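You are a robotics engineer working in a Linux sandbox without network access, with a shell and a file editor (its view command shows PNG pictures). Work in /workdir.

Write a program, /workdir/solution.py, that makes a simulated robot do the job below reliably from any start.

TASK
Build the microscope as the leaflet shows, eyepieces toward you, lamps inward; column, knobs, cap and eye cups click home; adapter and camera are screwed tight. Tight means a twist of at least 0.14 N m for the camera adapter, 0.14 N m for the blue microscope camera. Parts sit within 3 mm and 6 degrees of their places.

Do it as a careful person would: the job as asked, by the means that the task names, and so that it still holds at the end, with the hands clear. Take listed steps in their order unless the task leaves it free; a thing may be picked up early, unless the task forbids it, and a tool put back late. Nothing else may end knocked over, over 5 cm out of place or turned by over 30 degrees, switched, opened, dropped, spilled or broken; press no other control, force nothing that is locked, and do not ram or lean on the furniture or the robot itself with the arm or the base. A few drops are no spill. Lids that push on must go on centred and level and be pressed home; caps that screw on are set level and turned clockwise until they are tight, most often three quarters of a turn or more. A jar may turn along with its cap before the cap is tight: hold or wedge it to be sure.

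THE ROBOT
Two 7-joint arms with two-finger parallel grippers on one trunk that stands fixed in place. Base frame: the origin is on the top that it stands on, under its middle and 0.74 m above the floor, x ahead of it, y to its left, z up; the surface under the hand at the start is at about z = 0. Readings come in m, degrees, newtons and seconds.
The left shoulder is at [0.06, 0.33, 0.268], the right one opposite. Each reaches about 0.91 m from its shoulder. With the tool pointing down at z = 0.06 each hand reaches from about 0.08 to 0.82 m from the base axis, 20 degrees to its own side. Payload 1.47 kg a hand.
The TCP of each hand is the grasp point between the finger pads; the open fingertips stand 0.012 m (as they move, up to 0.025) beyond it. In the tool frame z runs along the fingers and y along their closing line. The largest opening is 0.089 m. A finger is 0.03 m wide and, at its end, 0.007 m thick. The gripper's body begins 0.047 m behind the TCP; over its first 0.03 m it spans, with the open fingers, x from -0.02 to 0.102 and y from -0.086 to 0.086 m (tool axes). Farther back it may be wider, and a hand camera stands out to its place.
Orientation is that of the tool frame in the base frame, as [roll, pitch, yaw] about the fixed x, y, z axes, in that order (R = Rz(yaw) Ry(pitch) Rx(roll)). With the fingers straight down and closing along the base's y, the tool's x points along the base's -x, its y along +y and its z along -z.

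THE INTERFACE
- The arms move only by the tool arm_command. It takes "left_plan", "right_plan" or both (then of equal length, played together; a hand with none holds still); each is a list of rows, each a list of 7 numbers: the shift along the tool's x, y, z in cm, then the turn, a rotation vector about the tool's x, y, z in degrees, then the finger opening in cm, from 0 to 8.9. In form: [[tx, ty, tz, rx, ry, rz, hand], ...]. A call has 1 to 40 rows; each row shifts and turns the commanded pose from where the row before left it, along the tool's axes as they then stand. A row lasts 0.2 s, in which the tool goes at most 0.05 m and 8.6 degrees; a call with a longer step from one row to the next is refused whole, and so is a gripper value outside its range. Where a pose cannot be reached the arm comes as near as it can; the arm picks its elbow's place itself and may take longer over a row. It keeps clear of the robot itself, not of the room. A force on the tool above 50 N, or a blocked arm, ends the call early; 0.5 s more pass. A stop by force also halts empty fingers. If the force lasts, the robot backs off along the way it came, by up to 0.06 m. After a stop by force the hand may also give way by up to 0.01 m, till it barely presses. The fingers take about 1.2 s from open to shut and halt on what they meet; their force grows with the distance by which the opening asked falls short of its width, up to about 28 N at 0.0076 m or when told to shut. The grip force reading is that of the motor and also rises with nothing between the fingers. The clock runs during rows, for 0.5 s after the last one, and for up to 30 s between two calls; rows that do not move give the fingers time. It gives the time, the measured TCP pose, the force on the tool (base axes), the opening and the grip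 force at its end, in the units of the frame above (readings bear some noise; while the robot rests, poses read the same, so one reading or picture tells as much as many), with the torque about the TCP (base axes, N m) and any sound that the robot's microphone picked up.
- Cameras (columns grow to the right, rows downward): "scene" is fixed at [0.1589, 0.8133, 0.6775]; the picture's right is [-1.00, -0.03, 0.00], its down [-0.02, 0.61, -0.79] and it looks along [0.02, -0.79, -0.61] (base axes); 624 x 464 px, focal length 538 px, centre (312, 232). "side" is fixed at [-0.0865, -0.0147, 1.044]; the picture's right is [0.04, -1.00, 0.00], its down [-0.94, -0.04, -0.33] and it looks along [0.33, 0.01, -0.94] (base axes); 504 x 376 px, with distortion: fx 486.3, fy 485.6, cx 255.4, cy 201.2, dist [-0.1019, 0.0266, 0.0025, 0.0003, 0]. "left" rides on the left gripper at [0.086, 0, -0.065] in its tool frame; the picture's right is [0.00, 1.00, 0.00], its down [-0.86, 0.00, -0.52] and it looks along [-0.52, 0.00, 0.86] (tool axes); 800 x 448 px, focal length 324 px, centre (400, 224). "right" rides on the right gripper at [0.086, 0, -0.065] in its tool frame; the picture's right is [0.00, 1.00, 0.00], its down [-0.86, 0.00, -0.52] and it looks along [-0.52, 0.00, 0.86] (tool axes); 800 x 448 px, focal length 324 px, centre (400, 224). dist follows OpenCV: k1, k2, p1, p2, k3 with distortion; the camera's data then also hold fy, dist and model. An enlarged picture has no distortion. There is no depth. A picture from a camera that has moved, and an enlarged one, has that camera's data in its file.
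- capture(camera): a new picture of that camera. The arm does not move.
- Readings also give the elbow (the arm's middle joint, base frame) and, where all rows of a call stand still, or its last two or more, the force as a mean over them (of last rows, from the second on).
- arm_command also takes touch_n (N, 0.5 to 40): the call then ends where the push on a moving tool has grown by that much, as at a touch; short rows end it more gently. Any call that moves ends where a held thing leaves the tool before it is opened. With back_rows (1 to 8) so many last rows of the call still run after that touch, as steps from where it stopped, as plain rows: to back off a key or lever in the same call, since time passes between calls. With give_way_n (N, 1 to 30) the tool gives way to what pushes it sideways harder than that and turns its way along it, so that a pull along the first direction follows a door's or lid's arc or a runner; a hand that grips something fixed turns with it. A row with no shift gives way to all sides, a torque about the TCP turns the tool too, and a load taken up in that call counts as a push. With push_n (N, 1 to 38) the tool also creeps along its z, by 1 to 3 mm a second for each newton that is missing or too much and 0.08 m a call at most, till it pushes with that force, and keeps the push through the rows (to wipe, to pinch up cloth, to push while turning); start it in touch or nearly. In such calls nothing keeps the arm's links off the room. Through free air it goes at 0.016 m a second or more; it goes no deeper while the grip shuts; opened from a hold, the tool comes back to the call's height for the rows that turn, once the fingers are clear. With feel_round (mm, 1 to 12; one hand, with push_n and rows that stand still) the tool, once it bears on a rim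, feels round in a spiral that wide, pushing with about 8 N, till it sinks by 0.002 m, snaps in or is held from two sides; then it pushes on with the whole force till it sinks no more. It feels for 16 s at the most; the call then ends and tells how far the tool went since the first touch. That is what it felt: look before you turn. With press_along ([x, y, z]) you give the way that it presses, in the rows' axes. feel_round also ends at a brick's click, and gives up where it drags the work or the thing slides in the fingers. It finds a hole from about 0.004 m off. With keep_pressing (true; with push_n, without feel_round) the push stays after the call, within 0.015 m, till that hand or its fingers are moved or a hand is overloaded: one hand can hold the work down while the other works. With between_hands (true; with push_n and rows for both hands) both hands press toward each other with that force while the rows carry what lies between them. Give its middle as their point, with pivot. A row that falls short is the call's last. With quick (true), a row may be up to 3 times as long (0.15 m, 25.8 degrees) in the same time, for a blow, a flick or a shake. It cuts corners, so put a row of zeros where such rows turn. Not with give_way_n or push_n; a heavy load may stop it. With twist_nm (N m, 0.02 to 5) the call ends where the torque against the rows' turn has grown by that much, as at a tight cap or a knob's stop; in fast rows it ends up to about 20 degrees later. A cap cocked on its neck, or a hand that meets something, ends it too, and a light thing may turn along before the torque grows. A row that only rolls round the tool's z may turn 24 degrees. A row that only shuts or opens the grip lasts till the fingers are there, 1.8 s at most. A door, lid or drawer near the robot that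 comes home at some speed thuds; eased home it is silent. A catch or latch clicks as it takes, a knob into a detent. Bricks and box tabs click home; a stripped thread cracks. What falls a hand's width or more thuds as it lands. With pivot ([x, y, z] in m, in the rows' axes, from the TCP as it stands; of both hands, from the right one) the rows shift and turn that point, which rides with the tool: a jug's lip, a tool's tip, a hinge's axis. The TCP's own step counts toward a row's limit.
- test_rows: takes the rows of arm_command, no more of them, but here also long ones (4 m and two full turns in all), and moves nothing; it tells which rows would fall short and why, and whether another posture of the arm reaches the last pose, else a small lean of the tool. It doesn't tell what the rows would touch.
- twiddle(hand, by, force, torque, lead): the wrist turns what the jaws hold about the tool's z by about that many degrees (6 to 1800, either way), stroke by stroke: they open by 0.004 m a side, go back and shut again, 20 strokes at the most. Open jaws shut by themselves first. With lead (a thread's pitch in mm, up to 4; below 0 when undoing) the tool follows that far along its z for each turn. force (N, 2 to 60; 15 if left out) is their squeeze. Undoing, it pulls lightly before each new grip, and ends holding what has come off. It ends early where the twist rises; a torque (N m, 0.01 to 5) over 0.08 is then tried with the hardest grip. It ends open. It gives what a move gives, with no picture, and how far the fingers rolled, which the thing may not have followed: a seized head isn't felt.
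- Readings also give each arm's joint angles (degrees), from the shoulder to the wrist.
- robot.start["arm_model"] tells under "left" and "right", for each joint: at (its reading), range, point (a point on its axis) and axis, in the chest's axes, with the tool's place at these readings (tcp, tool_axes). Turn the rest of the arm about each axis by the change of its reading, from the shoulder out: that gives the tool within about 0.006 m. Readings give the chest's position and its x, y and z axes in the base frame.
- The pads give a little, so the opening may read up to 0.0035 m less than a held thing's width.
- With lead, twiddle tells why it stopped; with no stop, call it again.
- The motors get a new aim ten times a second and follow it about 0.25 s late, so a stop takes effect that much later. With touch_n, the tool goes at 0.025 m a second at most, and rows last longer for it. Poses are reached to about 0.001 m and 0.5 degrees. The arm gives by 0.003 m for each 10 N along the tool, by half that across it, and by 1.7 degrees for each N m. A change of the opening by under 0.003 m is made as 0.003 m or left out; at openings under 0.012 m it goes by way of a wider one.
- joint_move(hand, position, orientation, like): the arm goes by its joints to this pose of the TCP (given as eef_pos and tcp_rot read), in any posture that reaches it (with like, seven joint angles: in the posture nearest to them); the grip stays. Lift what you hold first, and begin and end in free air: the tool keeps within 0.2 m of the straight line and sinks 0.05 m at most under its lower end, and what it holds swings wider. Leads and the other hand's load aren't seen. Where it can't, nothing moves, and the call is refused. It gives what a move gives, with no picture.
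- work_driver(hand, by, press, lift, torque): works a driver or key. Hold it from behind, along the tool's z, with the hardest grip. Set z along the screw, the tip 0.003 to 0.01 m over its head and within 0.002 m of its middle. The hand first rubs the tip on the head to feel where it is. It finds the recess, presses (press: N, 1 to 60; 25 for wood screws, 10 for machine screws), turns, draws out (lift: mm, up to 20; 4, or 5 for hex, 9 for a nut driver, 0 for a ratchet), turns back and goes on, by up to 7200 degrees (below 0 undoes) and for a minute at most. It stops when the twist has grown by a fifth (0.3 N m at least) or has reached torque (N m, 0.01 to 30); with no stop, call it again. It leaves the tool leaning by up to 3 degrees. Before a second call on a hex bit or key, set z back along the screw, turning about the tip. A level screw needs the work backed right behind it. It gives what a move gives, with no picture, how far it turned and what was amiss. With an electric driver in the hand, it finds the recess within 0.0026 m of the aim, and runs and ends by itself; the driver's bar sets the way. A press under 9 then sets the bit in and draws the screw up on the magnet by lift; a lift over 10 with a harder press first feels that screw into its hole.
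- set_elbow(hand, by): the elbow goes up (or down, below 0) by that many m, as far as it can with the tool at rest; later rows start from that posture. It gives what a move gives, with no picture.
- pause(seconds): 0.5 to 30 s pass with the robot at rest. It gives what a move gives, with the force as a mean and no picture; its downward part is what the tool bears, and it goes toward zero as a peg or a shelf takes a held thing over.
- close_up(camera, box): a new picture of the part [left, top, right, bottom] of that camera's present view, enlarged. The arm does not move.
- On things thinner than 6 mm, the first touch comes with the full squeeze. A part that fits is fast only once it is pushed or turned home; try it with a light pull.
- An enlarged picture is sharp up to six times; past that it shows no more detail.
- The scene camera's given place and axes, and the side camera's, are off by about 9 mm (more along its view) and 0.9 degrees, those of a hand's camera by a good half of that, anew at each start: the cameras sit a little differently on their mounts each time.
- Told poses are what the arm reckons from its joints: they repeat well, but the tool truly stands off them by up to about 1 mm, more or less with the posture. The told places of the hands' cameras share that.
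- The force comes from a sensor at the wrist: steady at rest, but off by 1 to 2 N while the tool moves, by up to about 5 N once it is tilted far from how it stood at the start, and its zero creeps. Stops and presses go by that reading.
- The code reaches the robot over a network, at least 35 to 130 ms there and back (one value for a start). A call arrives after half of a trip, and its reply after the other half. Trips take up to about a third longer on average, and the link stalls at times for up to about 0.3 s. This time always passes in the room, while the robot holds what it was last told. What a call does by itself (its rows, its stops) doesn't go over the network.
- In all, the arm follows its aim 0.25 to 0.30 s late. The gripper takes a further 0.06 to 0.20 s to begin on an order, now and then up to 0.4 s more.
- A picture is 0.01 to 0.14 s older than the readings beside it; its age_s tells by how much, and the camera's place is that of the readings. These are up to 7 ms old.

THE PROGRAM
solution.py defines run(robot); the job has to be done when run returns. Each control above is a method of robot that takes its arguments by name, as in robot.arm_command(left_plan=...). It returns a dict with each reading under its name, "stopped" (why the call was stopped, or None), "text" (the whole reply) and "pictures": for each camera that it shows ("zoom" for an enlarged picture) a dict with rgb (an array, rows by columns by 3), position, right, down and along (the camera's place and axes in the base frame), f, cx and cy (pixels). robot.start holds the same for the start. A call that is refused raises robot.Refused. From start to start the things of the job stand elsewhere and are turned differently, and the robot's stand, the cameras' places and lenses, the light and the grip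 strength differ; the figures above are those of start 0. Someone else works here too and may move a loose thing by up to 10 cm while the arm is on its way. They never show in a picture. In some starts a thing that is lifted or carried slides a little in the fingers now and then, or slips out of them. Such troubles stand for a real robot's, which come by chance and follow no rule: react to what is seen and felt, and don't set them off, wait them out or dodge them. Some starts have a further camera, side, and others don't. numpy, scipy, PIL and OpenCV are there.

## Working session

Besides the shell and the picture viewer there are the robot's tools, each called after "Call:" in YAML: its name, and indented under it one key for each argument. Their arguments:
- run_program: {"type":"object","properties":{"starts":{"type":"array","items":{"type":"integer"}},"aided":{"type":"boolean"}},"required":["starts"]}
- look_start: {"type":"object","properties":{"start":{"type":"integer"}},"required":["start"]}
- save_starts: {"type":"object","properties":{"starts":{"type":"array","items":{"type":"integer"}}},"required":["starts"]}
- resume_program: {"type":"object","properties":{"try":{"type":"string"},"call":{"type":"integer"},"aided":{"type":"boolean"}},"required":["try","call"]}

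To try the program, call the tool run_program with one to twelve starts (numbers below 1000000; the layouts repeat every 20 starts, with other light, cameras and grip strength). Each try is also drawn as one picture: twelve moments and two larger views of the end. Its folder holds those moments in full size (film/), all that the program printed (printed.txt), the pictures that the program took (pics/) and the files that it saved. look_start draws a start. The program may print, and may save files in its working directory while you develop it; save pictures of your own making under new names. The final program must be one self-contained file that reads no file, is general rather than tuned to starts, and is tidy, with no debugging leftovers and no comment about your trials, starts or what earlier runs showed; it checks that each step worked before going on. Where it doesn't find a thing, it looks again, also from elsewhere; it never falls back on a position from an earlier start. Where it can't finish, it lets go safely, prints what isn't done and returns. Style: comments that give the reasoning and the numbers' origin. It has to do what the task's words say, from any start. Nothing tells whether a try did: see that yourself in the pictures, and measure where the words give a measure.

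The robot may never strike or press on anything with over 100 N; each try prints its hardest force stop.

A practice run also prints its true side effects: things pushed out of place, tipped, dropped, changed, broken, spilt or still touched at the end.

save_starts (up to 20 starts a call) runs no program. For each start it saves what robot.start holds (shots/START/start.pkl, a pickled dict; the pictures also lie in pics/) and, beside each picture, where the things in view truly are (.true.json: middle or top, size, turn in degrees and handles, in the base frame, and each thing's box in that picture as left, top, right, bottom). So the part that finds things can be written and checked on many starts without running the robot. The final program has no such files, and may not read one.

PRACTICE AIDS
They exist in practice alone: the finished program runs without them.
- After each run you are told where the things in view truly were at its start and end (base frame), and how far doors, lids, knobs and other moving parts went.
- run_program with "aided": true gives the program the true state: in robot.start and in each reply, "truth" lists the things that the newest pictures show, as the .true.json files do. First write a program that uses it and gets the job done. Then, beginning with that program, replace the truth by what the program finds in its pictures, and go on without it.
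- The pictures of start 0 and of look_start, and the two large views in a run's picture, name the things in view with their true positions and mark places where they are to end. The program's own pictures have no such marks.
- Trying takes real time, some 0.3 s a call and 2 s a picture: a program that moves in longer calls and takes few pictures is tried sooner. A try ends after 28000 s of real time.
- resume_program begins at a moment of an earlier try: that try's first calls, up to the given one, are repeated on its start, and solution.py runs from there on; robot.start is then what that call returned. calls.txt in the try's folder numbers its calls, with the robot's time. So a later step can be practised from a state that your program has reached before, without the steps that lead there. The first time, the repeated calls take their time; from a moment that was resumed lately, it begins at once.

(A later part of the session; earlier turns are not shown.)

View /workdir/pics/a.png

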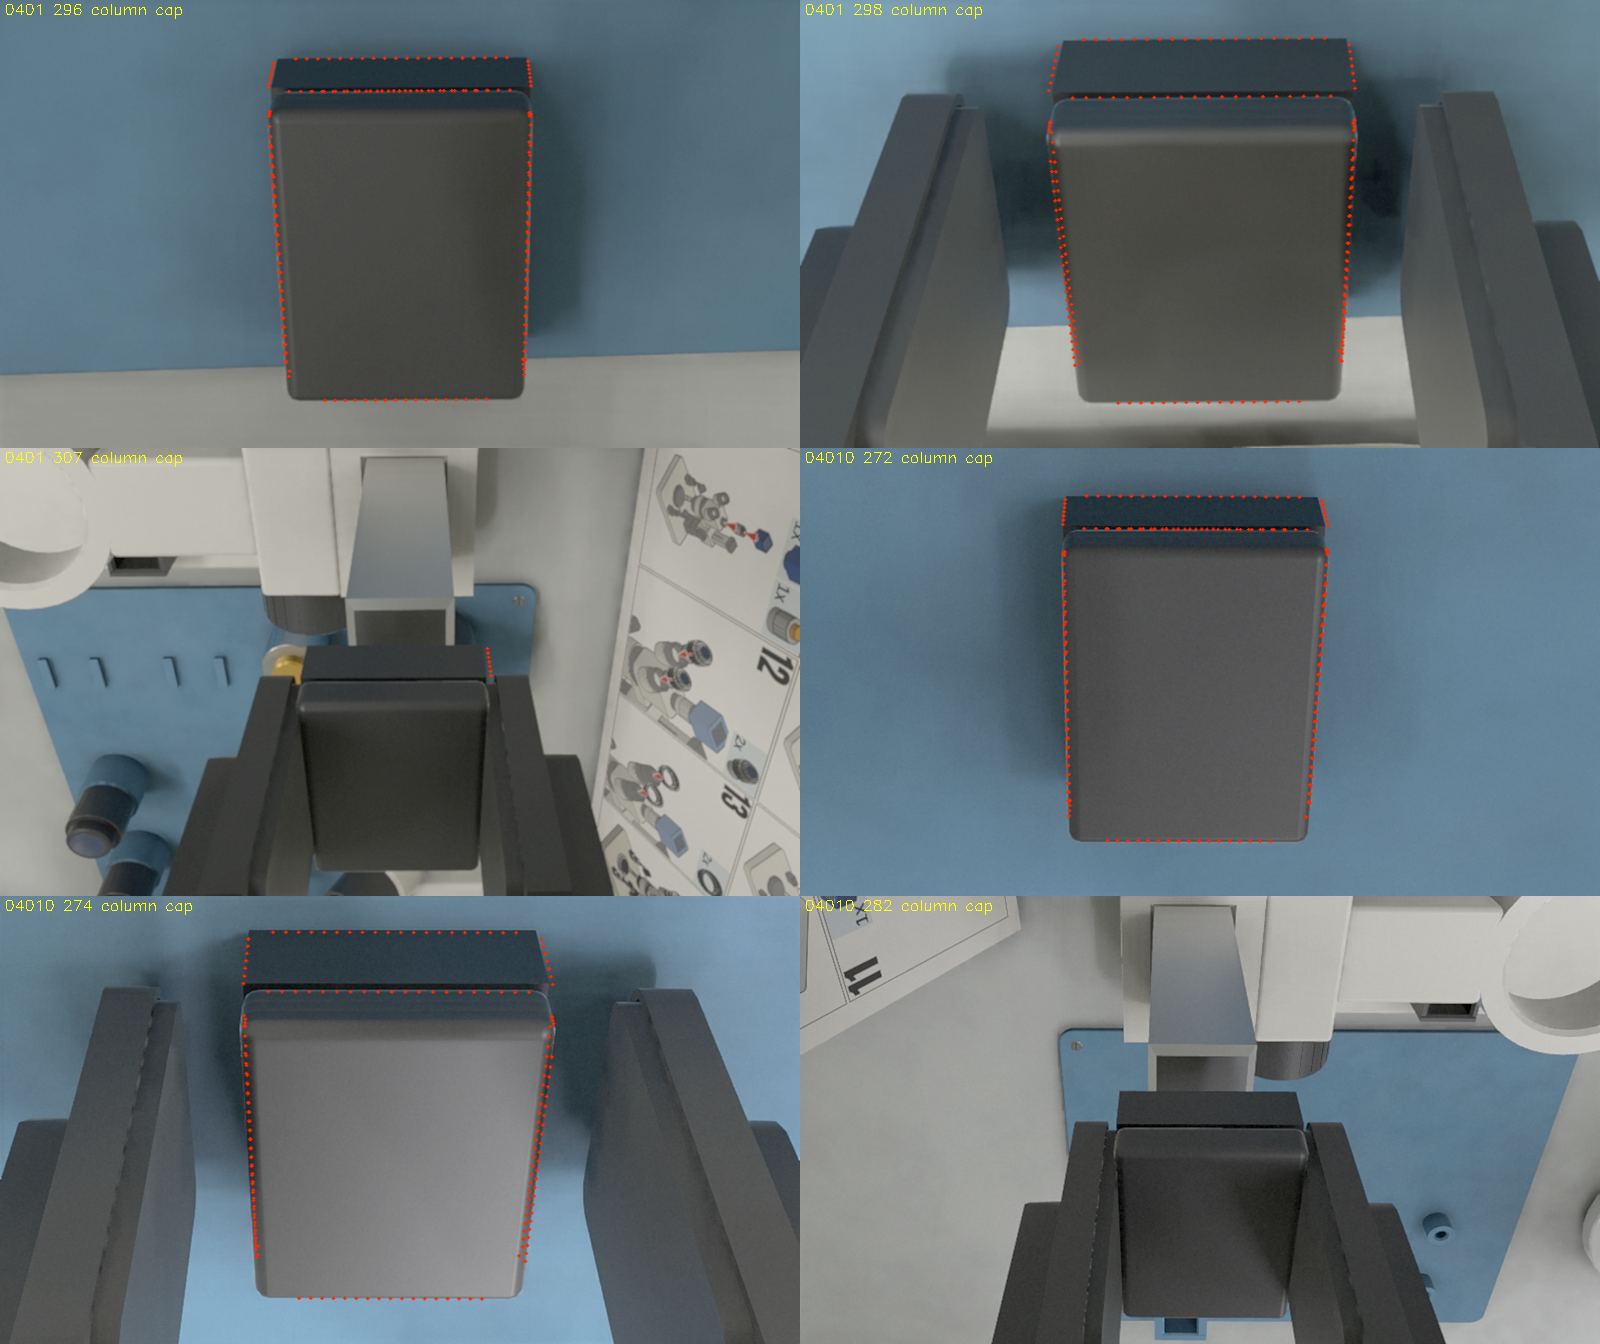

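```bash
cd /workdir; wc -l src/*; cat src/p1_frames.py src/p2_shapes.py src/p3_kit.py
```

```text
    85 src/p1_frames.py
   235 src/p2_shapes.py
   165 src/p3_kit.py
   273 src/p4_arm.py
   147 src/p5_vision.py
   146 src/p6_search.py
   294 src/p7_bench.py
   821 src/p8_job.py
  2166 total
import contextlib
import functools
import itertools
import re

import cv2
import numpy as np
from scipy.spatial.transform import Rotation

# ----------------------------------------------------------------------------------------
# Frames. Lengths are in mm and angles in degrees throughout; a pose is a 4 x 4 matrix.
# ----------------------------------------------------------------------------------------

UP = np.array([0.0, 0.0, 1.0])


def shift(x=0.0, y=0.0, z=0.0):
    pose = np.eye(4)
    pose[:3, 3] = x, y, z
    return pose


def turn(x=0.0, y=0.0, z=0.0):
    """The turn by this rotation vector."""
    pose = np.eye(4)
    pose[:3, :3] = cv2.Rodrigues(np.radians([x, y, z]))[0]
    return pose


def twist(six):
    """A shift followed by a turn, from their six numbers."""
    pose = turn(*six[3:])
    pose[:3, 3] = six[:3]
    return pose


def untwist(pose):
    return np.r_[pose[:3, 3], Rotation.from_matrix(pose[:3, :3]).as_rotvec(degrees=True)]


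def inv(pose):
    return np.linalg.inv(pose)


def apply(pose, points):
    return np.asarray(points, float) @ pose[:3, :3].T + pose[:3, 3]


def norm(vectors):
    return np.sqrt(np.einsum("...i,...i", vectors, vectors))


def heading(pose):
    return np.degrees(np.arctan2(pose[1, 0], pose[0, 0]))


def lean(pose):
    """How far the pose's z stands from the vertical."""
    return np.degrees(np.arccos(np.clip(pose[2, 2], -1, 1)))


def wrap(angle, period=360.0):
    return (angle + period / 2) % period - period / 2


def facing_down(yaw=0.0):
    """The tool with its fingers straight down and its camera on the side that yaw points to."""
    return turn(z=yaw) @ turn(x=180)


def points_round(middle, reach):
    return np.asarray(middle, float) + reach * np.array([*np.eye(3), *-np.eye(3)])


class Failure(Exception):
    """A step didn't work. The message says what was seen or felt."""


class NoRoom(Failure):
    """No grasp has room at both ends of a move."""


class DeadEnd(Failure):
    """A failure that no further try would mend."""


# ----------------------------------------------------------------------------------------
# Shapes. One description of each thing serves to find it in pictures, to tell what it
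# hides, and to keep the hand clear of it.
# ----------------------------------------------------------------------------------------

DARK, PALE, BLUE, GOLD, SHINY = range(5)   # a shiny thing has no colour of its own


def line(start, end, spacing):
    """Points along a line, short of its corners, each with the line's direction."""
    start, way = np.array(start, float), np.subtract(end, start)
    count = int(norm(way) / spacing) + 2
    share = 0.06 + 0.88 * (np.arange(count) + 0.5) / count
    return np.hstack([start + share[:, None] * way, np.tile(way / norm(way), (count, 1))])


def circle(radius, z, spacing):
    angle = np.linspace(0, 2 * np.pi, int(2 * np.pi * radius / spacing) + 6, endpoint=False)
    cos, sin, zero = np.cos(angle), np.sin(angle), np.zeros(len(angle))
    return np.c_[radius * cos, radius * sin, zero + z, -sin, cos, zero]


class Shape:
    """A piece of a thing, placed at `at` in the thing's frame. Without a tone it's only an
    obstacle; with `edges` off it has edges too round or too buried to measure by."""
    solid, chamfer = True, 0.0

    def __init__(self, tone=None, at=np.eye(4), edges=True):
        self.tone, self.at, self.back = tone, at, inv(at)
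        self.edges = edges and tone is not None


class Box(Shape):
    def __init__(self, x, y, z, *tone, corner=0.0, soft=0.0, **options):
        """Each size is (from, to), or one number for a width about zero. Its upright edges may be
        rounded by `corner`, and those round its top and bottom by `soft`."""
        super().__init__(*tone, **options)
        self.low, self.high = np.array([(-s / 2, s / 2) if np.isscalar(s) else s for s in (x, y, z)], float).T
        self.middle, self.soft = (self.low + self.high) / 2, soft
        # Its core is a prism with some facets to a corner. The box lies `soft` outside of that.
        facets = 3 if corner > soft else 0
        half = (self.high - self.low) / 2 - (corner, corner, soft)
        plan = np.array([half[:2] * signs + (corner - soft) * np.array([np.cos(angle), np.sin(angle)])
                         for quarter, signs in enumerate(((1, 1), (-1, 1), (-1, -1), (1, -1)))
                         for angle in np.pi / 2 * (quarter + np.linspace(0, 1, facets + 1))])
        bottom, top = (self.middle + np.c_[plan, np.full(len(plan), z)] for z in (-half[2], half[2]))
        walls = np.cross(top - np.roll(top, 1, axis=0), (0, 0, 1))
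        self.normals = np.vstack([walls / norm(walls)[:, None], (0, 0, -1), (0, 0, 1)])
        self.offsets = (self.normals * np.vstack([top, bottom[0], top[0]])).sum(1)
        self.lines = [edge for i in range(len(plan)) for edge in (   # ends, the two faces, and whether it's sharp
            (bottom[i - 1], bottom[i], i, -2, not soft), (top[i - 1], top[i], i, -1, not soft),
            (bottom[i], top[i], i, (i + 1) % len(plan), not corner))]

    def outline(self, eye, spacing):
        """Its sharp edges, and of the rounded ones those along which the view grazes it."""
        facing = self.normals @ eye > self.offsets
        lines = []
        for start, end, one, other, sharp in self.lines:
            if sharp or facing[one] != facing[other]:
                across = np.cross(end - start, eye - start)
                outward = self.soft * np.sign(across @ (start - self.middle)) * across / (norm(across) + 1e-9)
                lines.append(line(start + outward, end + outward, spacing))
        return np.vstack(lines or [np.zeros((0, 6))])

    def skin(self, spacing):
        ticks = [np.linspace(a, b, int((b - a) / spacing) + 2) for a, b in zip(self.low, self.high)]
        grid = np.stack(np.meshgrid(*ticks), -1).reshape(-1, 3)
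        return grid[((grid == self.low) | (grid == self.high)).any(1)]

    def crosses(self, eye, rays, inset):
        rates = rays @ self.normals.T
        shares = (self.offsets + 0.6 * self.soft - inset - self.normals @ eye) / np.where(rates == 0, 1e-9, rates)
        return np.where(rates < 0, shares, 0).max(1) < np.where(rates < 0, 1, shares).min(1)

    def distance(self, points):
        beyond = np.maximum(self.low - points, points - self.high)
        return norm(np.maximum(beyond, 0)) + np.minimum(beyond.max(1), 0)


class Round(Shape):
    def __init__(self, radius, z, *tone, bore=0.0, **options):
        """A cylinder about z, or a cone where radius is a pair. A bore is a hole in its top."""
        super().__init__(*tone, **options)
        self.radii, self.z = np.broadcast_to(np.array(radius, float), 2), np.array(z, float)
        self.bore, self.middle = bore, np.array([0, 0, np.mean(z)])

    def radius(self, z):
        return self.radii[0] + (self.radii[1] - self.radii[0]) * (z - self.z[0]) / (self.z[1] - self.z[0])

    def outline(self, eye, spacing):
        lines = [circle(r, z, spacing) for r, z in zip(self.radii, self.z)]
        graze = self.radius(eye[2]) / max(norm(eye[:2]), 1e-9)
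        if abs(graze) < 1:   # the two lines along which the view grazes the wall
            for angle in np.arctan2(eye[1], eye[0]) + np.array([1, -1]) * np.arccos(graze):
                ends = np.c_[self.radii * np.cos(angle), self.radii * np.sin(angle), self.z]
                lines.append(line(*ends, spacing))
        return np.vstack(lines)

    def skin(self, spacing):
        rings = [(self.radius(z), z) for z in np.linspace(*self.z, int(np.ptp(self.z) / spacing) + 2)]
        rings += [(r, z) for edge, z in zip(self.radii, self.z)
                  for r in np.arange(self.bore + spacing / 2, edge, spacing)]
        return np.vstack([circle(r, z, spacing)[:, :3] for r, z in rings])

    def crosses(self, eye, rays, inset):
        rays = np.where(np.abs(rays) < 1e-9, 1e-9, rays)
        a, b = (self.z[0] + inset - eye[2]) / rays[:, 2], (self.z[1] - inset - eye[2]) / rays[:, 2]
        enter, leave = np.clip(np.minimum(a, b), 0, 1), np.clip(np.maximum(a, b), 0, 1)
        nearest = np.clip(-(rays[:, :2] @ eye[:2]) / (rays[:, :2] ** 2).sum(1), enter, leave)
        points = eye + np.stack([enter, nearest, leave])[..., None] * rays
        return (enter < leave) & (norm(points[..., :2]) < self.radius(points[..., 2]) - inset).any(0)

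    def distance(self, points):
        z = points[:, 2]
        beyond = np.c_[norm(points[:, :2]) - self.radius(np.clip(z, *self.z)),
                       np.maximum(self.z[0] - z, z - self.z[1])]
        return norm(np.maximum(beyond, 0)) + np.minimum(beyond.max(1), 0)


class Rim(Shape):
    """An edge on a face, such as a hole's mouth: round (a radius) or square (two widths).
    Of a chamfered mouth it's the lower edge that stands out."""
    solid = False

    def __init__(self, size, z, chamfer=0.0, at=np.eye(4)):
        super().__init__(SHINY, at)
        self.size, self.z, self.chamfer = size, z, chamfer

    def outline(self, eye, spacing):
        if np.isscalar(self.size):
            return circle(self.size, self.z, spacing)
        corners = np.c_[np.array([(1, 1), (-1, 1), (-1, -1), (1, -1)]) * self.size / 2, np.full(4, self.z)]
        return np.vstack([line(corners[i - 1], corners[i], spacing) for i in range(4)])


class Stroke(Shape):
    """A single straight edge."""
    solid = False

    def __init__(self, start, end):
        super().__init__(SHINY)
        self.ends = start, end

    def outline(self, eye, spacing):
        return line(*self.ends, spacing)


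class Model:
    """Shapes that belong together. All points are given in the model's own frame."""

    def __init__(self, *shapes):
        self.shapes = shapes
        self.solids = [shape for shape in shapes if shape.solid]
        if self.solids:
            skin = self.skin(8)
            self.middle = (skin.min(0) + skin.max(0)) / 2
            self.radius = norm(skin - self.middle).max()

    def skin(self, spacing):
        """Points all over it, and one inside each of its shapes."""
        return np.vstack([apply(shape.at, [*shape.skin(spacing), shape.middle]) for shape in self.solids])

    def hides(self, eye, points, inset=0.25):
        """Which points it hides. The inset keeps its own edges in view; below zero it widens."""
        hidden = np.zeros(len(points), bool)
        for shape in self.solids:
            hidden |= shape.crosses(apply(shape.back, eye), (points - eye) @ shape.at[:3, :3], inset)
        return hidden

    def outline(self, eye, spacing):
        """The edges seen from eye: points, and their directions."""
        edges = []
        for shape in self.shapes:
            if shape.edges:
                points, ways = np.hsplit(shape.outline(apply(shape.back, eye), spacing), 2)
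                edges.append([apply(shape.at, points), apply(shape.at, points - (0, 0, shape.chamfer)),
                              ways @ shape.at[:3, :3].T])
        on_face, points, ways = map(np.vstack, zip(*edges))
        seen = ~self.hides(eye, on_face)
        return points[seen], ways[seen]

    def distance(self, points):
        return np.min([shape.distance(apply(shape.back, points)) for shape in self.solids], axis=0)


def clearance(points, bodies, least=20.0):
    """The least distance from these points to any of these (model, pose) pairs, up to `least`."""
    points = np.asarray(points)
    squares = np.einsum("ij,ij->i", points, points)
    for model, pose in bodies:
        middle = apply(pose, model.middle)
        near = points[squares - points @ (2 * middle) + middle @ middle < max(0, model.radius + least) ** 2]
        if len(near):
            least = min(least, model.distance((near - pose[:3, 3]) @ pose[:3, :3]).min())
    return least


# ----------------------------------------------------------------------------------------
# The gripper, in the tool frame. Sizes are from the robot's data and from close-ups.
# ----------------------------------------------------------------------------------------

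WIDE_OPEN = 88.9
PAD = 15.5   # half a finger's width
# The hand's camera as it is told: right along the tool's y, looking 31 degrees off its z.
MOUNT = shift(86.2, 0, -65) @ turn(y=-31.16) @ turn(z=90)


def tool_behind(picture):
    """The tool's pose, from where a hand camera's picture is told to have been taken."""
    camera = shift(*(1000 * np.array(picture["position"])))
    camera[:3, :3] = Rotation.from_matrix(np.c_[picture["right"], picture["down"], picture["along"]]).as_matrix()
    return camera @ inv(MOUNT)


def fingertip(opening):
    """How far the tips stand beyond the TCP. Each finger swings on a link 55 mm long, which
    stands 35.5 mm outward and 42 mm forward when the hand is wide open."""
    return 10.4 + np.sqrt(55 ** 2 - (35.465 - (WIDE_OPEN - opening) / 2) ** 2) - 42.04


def fingers(opening):
    tip, pad = fingertip(opening), opening / 2
    return Model(*[Box(2 * PAD, (pad, pad + thick), (tip - back, tip - front), at=turn(z=side))
                   for side in (0, 180) for thick, front, back in ((7, 0, 17), (14, 17, 50))])


def palm(opening):
    """All of the hand that lies behind its fingers."""
    links = [Box(36, (max(opening / 2 - 5, 0), opening / 2 + 41), (-95, fingertip(opening) - 50), at=turn(z=side))
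             for side in (0, 180)]
    return Model(*links,
                 Box(40, 110, (-77, -47)), Box(76, 110, (-200, -77)), Box((-56, -20), 44, (-125, -79)),
                 Box((66, 104), 44, (-95, -54)), Box((38, 80), 16, (-130, -80)))   # camera and its rod


# ----------------------------------------------------------------------------------------
# The kit. Sizes were measured from close-ups; how the parts go together is the leaflet's.
# A part's frame has its origin under its axis, z up and x as the built microscope's,
# whose x runs from the stage to the column.
# ----------------------------------------------------------------------------------------

TRAY = 4.0   # the trays' thickness
X, Y, Z = facing_down(90), facing_down(), turn(x=90)   # tools that close along a part's three axes


class Grasp:
    """A way to take a part: the tool's pose in the part's frame, the width between the pads,
    and how much it is to be avoided."""

    def __init__(self, tool, width, cost):
        self.tool, self.width, self.cost = tool @ shift(z=-fingertip(width)), width, cost


def grasps(yaws, width, tips, pad_x=0, leans=(0,)):
    """The fingertips go down to the height `tips`, and stand pad_x toward the camera's side.
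    A leaning finger is raised till its lower corner is where its tip would be."""
    return [Grasp(shift(z=tips + PAD * abs(np.sin(np.radians(tilt)))) @ facing_down(yaw) @ shift(pad_x) @ turn(y=tilt),
                  width, (tilt / 15) ** 2) for yaw in yaws for tilt in leans]


class Kind:
    def __init__(self, name, shapes, grasps=(), waists=(), repeat=360, spins=None, stand=0.0, holder=(), sunk=0,
                 way=(0, 0, 1), sags=0.0, squeezed=0, rolls=None, gentle=8, drops=0, slack=1.8,
                 clicks_at=(), presses=()):
        self.name, self.model, self.grasps = name, Model(*shapes), grasps
        self.waists = waists                    # where it can be pinched from any slant: (closing, width, middle)
        self.repeat = repeat                    # it is the same again after this turn about z; 0 if round
        self.turns = [turn(z=angle) for angle in range(0, 360, repeat or 30)]
        self.spins = spins or self.turns        # the same, or turns about another axis
        self.stand = TRAY + stand               # its origin's height as it's laid out
        self.holder = Model(*holder) if holder else None
        self.sunk = sunk                        # how deep it stands in its holder
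        self.way = np.array(way, float)         # the way out of its seat
        self.sags = sags                        # by how many degrees it hangs forward there
        self.squeezed = squeezed                # what the fingers are told to shut to
        self.rolls = rolls                      # the frame of a round piece that may roll between the pads
        self.gentle = gentle                    # the push, in N, with which it's slid into its seat
        self.drops = drops                      # it's lowered to so far short of home
        self.slack = slack                      # it may be let go, or clicked, so far short of that
        self.clicks_at = clicks_at              # the pushes that are tried to click it
        self.presses = presses                  # how the fingertips can stand on it for that

    def rests(self, level, tilts=(0, 30, 55, 85, 120, 180), step=45):
        """The ways in which it may lie on a level after a fall, or lean on something there."""
        poses = [turn(y=tilt) @ turn(z=spin) @ shift(*-self.model.middle)
                 for tilt in tilts for spin in range(0, self.repeat if self.repeat and tilt % 180 else 1, step)]
        return [shift(z=level - apply(pose, self.model.skin(5))[:, 2].min()) @ pose for pose in poses]

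    def righted(self, pose):
        """Of the poses in which it looks just the same, the most upright one."""
        return min((pose @ spin for spin in self.spins), key=lambda pose: round(lean(pose)))

    @functools.lru_cache
    def pinches(self, up):
        """The ways to take it from above, with the pads' middle or a corner, where `up` is that in its own axes."""
        tools = {}
        for (closing, width, middle), spin, side in itertools.product(self.waists, self.spins, (0, 180)):
            for tilt in range(0, 360, 15):
                tool = spin @ shift(*middle) @ closing @ turn(z=side) @ turn(y=tilt)
                if tool[:3, 2] @ up < -0.37 and abs(tool[:3, 1] @ up) < 0.2:   # it leans by 68 degrees at most
                    tools[tuple(tool.round(2).flat)] = tool, width
        pinches = []
        for tool, width in tools.values():
            pads = fingers(width).skin(4)
            for aside, deep in ((0, 12), *itertools.product((0, 5, -5, 10, -10), (6, 3))):
                grasp = Grasp(tool @ shift(aside, 0, deep), width, 12 / deep - 1 + abs(aside) / 10)
                if self.model.distance(apply(grasp.tool, pads)).min() > -0.5:   # they meet nothing wider
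                    pinches.append(grasp)
        return pinches


ANY_WAY = range(0, 360, 30)
LEANS = (0, 16, -16, 24, -24)

BASE = Kind("base", [
    Box((-90, 140), 170, (-24, 0), PALE, edges=False),
    Round(34, (0, 4), edges=False), Rim(34, 4), Rim(34, 0), Rim(29.3, 0), Rim(29.3, 2.8),
    Box(36.3, 46.3, (0, 26), DARK, at=shift(113)),
    *[Box(24.5, 18.5, (0, 18), DARK, at=shift(-6, y)) for y in (68, -68)],
    *[Round(7, (0, 10), SHINY, at=shift(38, y)) for y in (34, -34)]], stand=20)

PLATE = Kind("stage plate", [Round(29, (0, 9.3), DARK)],
             grasps(ANY_WAY, 58, 5) + grasps(ANY_WAY, 58, 4.5, 11, (12, 22)) + grasps(ANY_WAY, 58, 4.5, -11, (-12, -22)),
             [(Y, 58, (0, 0, 5))], repeat=0, slack=2.8)

CLIP = Kind("stage clip", [
    Round(3, (0, 9), SHINY), Round(6.5, (9, 24.8), SHINY), Box((-30, -5), 7, (9.6, 10.6), SHINY)],
    grasps(ANY_WAY, 13, 12.5, leans=LEANS), [(facing_down(yaw), 13, (0, 0, 20)) for yaw in range(0, 180, 15)],
    stand=2, holder=[Round(8, (-2, 9))], sunk=9)

COLUMN = Kind("column", [Box(20, 30, (0, 176.4), SHINY), Rim((17.3, 27), 178)], grasps((0, 180), 30, 138),
              [(Y, 30, (0, 0, 140)), (X, 20, (0, 0, 140))], repeat=180, holder=[Box(34, 44, (0, 26))], sunk=26,
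              slack=3.5, clicks_at=(20, 27), presses=grasps(ANY_WAY, 0, 178))

SPACER = Kind("height spacer", [Box(34, 44, (0, 42), DARK), Rim((20.3, 30.3), 42, 1.2)],
              grasps((0, 180), 44, 20, 19, (-26, -30)) + grasps((90, 270), 34, 18, 23, (-26.5, -29, -32)),
              [(Y, 44, (0, 0, 24)), (X, 34, (0, 0, 24)), (Z, 42, (0, 0, 21))], repeat=180)

ARM = Kind("focus arm", [
    Box(38, 54, (0, 44), PALE), Rim((20.3, 30.3), 44, 1.2), Box((-42, -15), 54, (0, 44), PALE, edges=False),
    Box((-86, -38), 30.2, (21.5, 42.3), PALE, corner=3.5, soft=3.5),
    Round(32, (22, 42), PALE, bore=24, at=shift(-113)), Rim(24.1, 42, 1.5, shift(-113)),
    *[Rim(3.4, 0, at=shift(-30, y, 22) @ turn(x=90)) for y in (27, -27)]],
    grasps([180], 54, 22, 35), [(Y, 54, (-28, 0, 30)), (Z, 44, (-28, 0, 22))], sags=0.8)

CAP = Kind("column cap", [Box(27.3, 37.2, (0, 13.2), DARK)],
           grasps((0, 180), 38, 2.5) + grasps((90, 270), 28, 2.5),
           [(Y, 38, (0, 0, 8)), (X, 28, (0, 0, 8)), (Z, 13, (0, 0, 6.6))],
           repeat=180, slack=4.5, clicks_at=(18, 25, 32), presses=grasps(ANY_WAY, 0, 13.7))

# A knob's origin is the middle of its inner face, and its pin points along -x.
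KNOB = Kind("focus knob", [Round(16.7, (0, 17.8), DARK, at=turn(y=90)), Round(2.9, (-10, 0), SHINY, at=turn(y=90))],
            grasps([0], 34, -6, PAD + 1.5), [(Y, 34, (9, 0, 0))], spins=[turn(x=angle) for angle in range(0, 360, 15)],
            stand=17, holder=[Box((-3, 21), 34, (-17, -11))], sunk=10, way=(1, 0, 0), gentle=5, slack=3)

# A lamp shines along -x.
LAMP_HEAD = shift(1.8, 0, 77.2) @ turn(y=55)
LAMP = Kind("spot lamp", [
    Box(12, 18, (0, 35.2), DARK), Round(3.8, (35.2, 68), DARK),
    Round(10, (-26, -6), DARK, at=LAMP_HEAD), Round((10, 6), (-6, 0), DARK, at=LAMP_HEAD)],
    grasps([0], 20, 52, -6), [(Y, 20, (-11, 0, 68)), (X, 12, (0, 0, 31))],
    holder=[Box(20.5, 26.6, (0, 20))], sunk=20, rolls=LAMP_HEAD @ shift(z=-13))

# Its collar is low, so the fingertips reach 6 mm past it, and it slides that far into its ring when it's let go.
OBJECTIVE = Kind("objective lens", [Round(23.6, (0, 40), DARK), Round(29, (40, 52), DARK), Rim(20.2, 52, 1.5)],
                 grasps(ANY_WAY, 58, 34), [(Y, 58, (0, 0, 46)), (Z, 52, (0, 0, 26))], repeat=0, gentle=5, drops=7)

TUBES = {side: shift(-50, y, 91.7) @ turn(y=-35) for side, y in (("left", 31), ("right", -31))}   # their mouths
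PORT = shift(22, 0, 84)
HEAD = Kind("microscope head", [
    Round(20, (0, 22), DARK), Box((-26.2, 40), 56, (22, 74.2), PALE, corner=11.7, soft=3.2),
    Round(12.8, (-10, 0), DARK, at=PORT), Round(9, (0, 5), SHINY, at=PORT),
    *[shape for at in TUBES.values() for shape in (
        Round(15.4, (-22, 0), DARK, at=at), Rim(11.8, 0, 1.5, at), Round(17, (-47.5, -22), PALE, at=at))]],
    grasps([0], 56, 40, 17), [(Y, 56, (18, 0, 48)), (X, 66, (7, 0, 34))],
    stand=2, holder=[Round(30, (-2, 22))], sunk=22, gentle=6)

ADAPTER = Kind("camera adapter", [Round(15, (0, 25.8), SHINY), Round(9, (25.8, 31.1), GOLD)],
               grasps(ANY_WAY, 30, 6), [(Y, 30, (0, 0, 15)), (Z, 31, (0, 0, 15.5))], repeat=0)

CAMERA = Kind("microscope camera", [
    Round(15.7, (0, 8.1), SHINY), Box(41.4, 41.4, (8.1, 41.5), BLUE, corner=4.7, soft=1.8)],
    grasps((0, 90, 180, 270), 42, 16), [(Y, 42, (0, 0, 25)), (Z, 42, (0, 0, 21))], repeat=90)

EYEPIECE = Kind("eyepiece", [
    Round(11.6, (0, 21), SHINY), Round(15, (21, 41.8), DARK), Round(12, (41.8, 48), DARK, bore=9),
    Rim(11, 49), Rim(9, 49)],
    grasps(ANY_WAY, 30, 24, leans=LEANS), [(Y, 30, (0, 0, 35)), (Z, 49, (0, 0, 24))],
    repeat=0, stand=1, holder=[Round(17, (-1, 21))], sunk=22, gentle=5)

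CUP = Kind("eye cup", [
    Round(16, (0, 9), DARK, bore=12.5), Round(18, (9, 18), DARK, bore=16), Rim(16.4, 18), Rim(12.6, 14.5)],
    grasps(ANY_WAY, 36, 3, leans=LEANS), [(Y, 36, (0, 0, 12))], repeat=0,
    squeezed=33, gentle=3, slack=3, clicks_at=(13, 19),
    presses=[press for pad_x, tilt in ((0, 0), (13, 24), (-13, -24)) for press in grasps(ANY_WAY, 27, 18, pad_x, [tilt])])

# In the order of the search: what is large or plain to tell comes first, and masks its place.
KIT = [BASE, ARM, HEAD, OBJECTIVE, PLATE, COLUMN, CAMERA, SPACER, CAP, ADAPTER,
       LAMP, LAMP, EYEPIECE, EYEPIECE, CUP, CUP, KNOB, KNOB, CLIP, CLIP]
```

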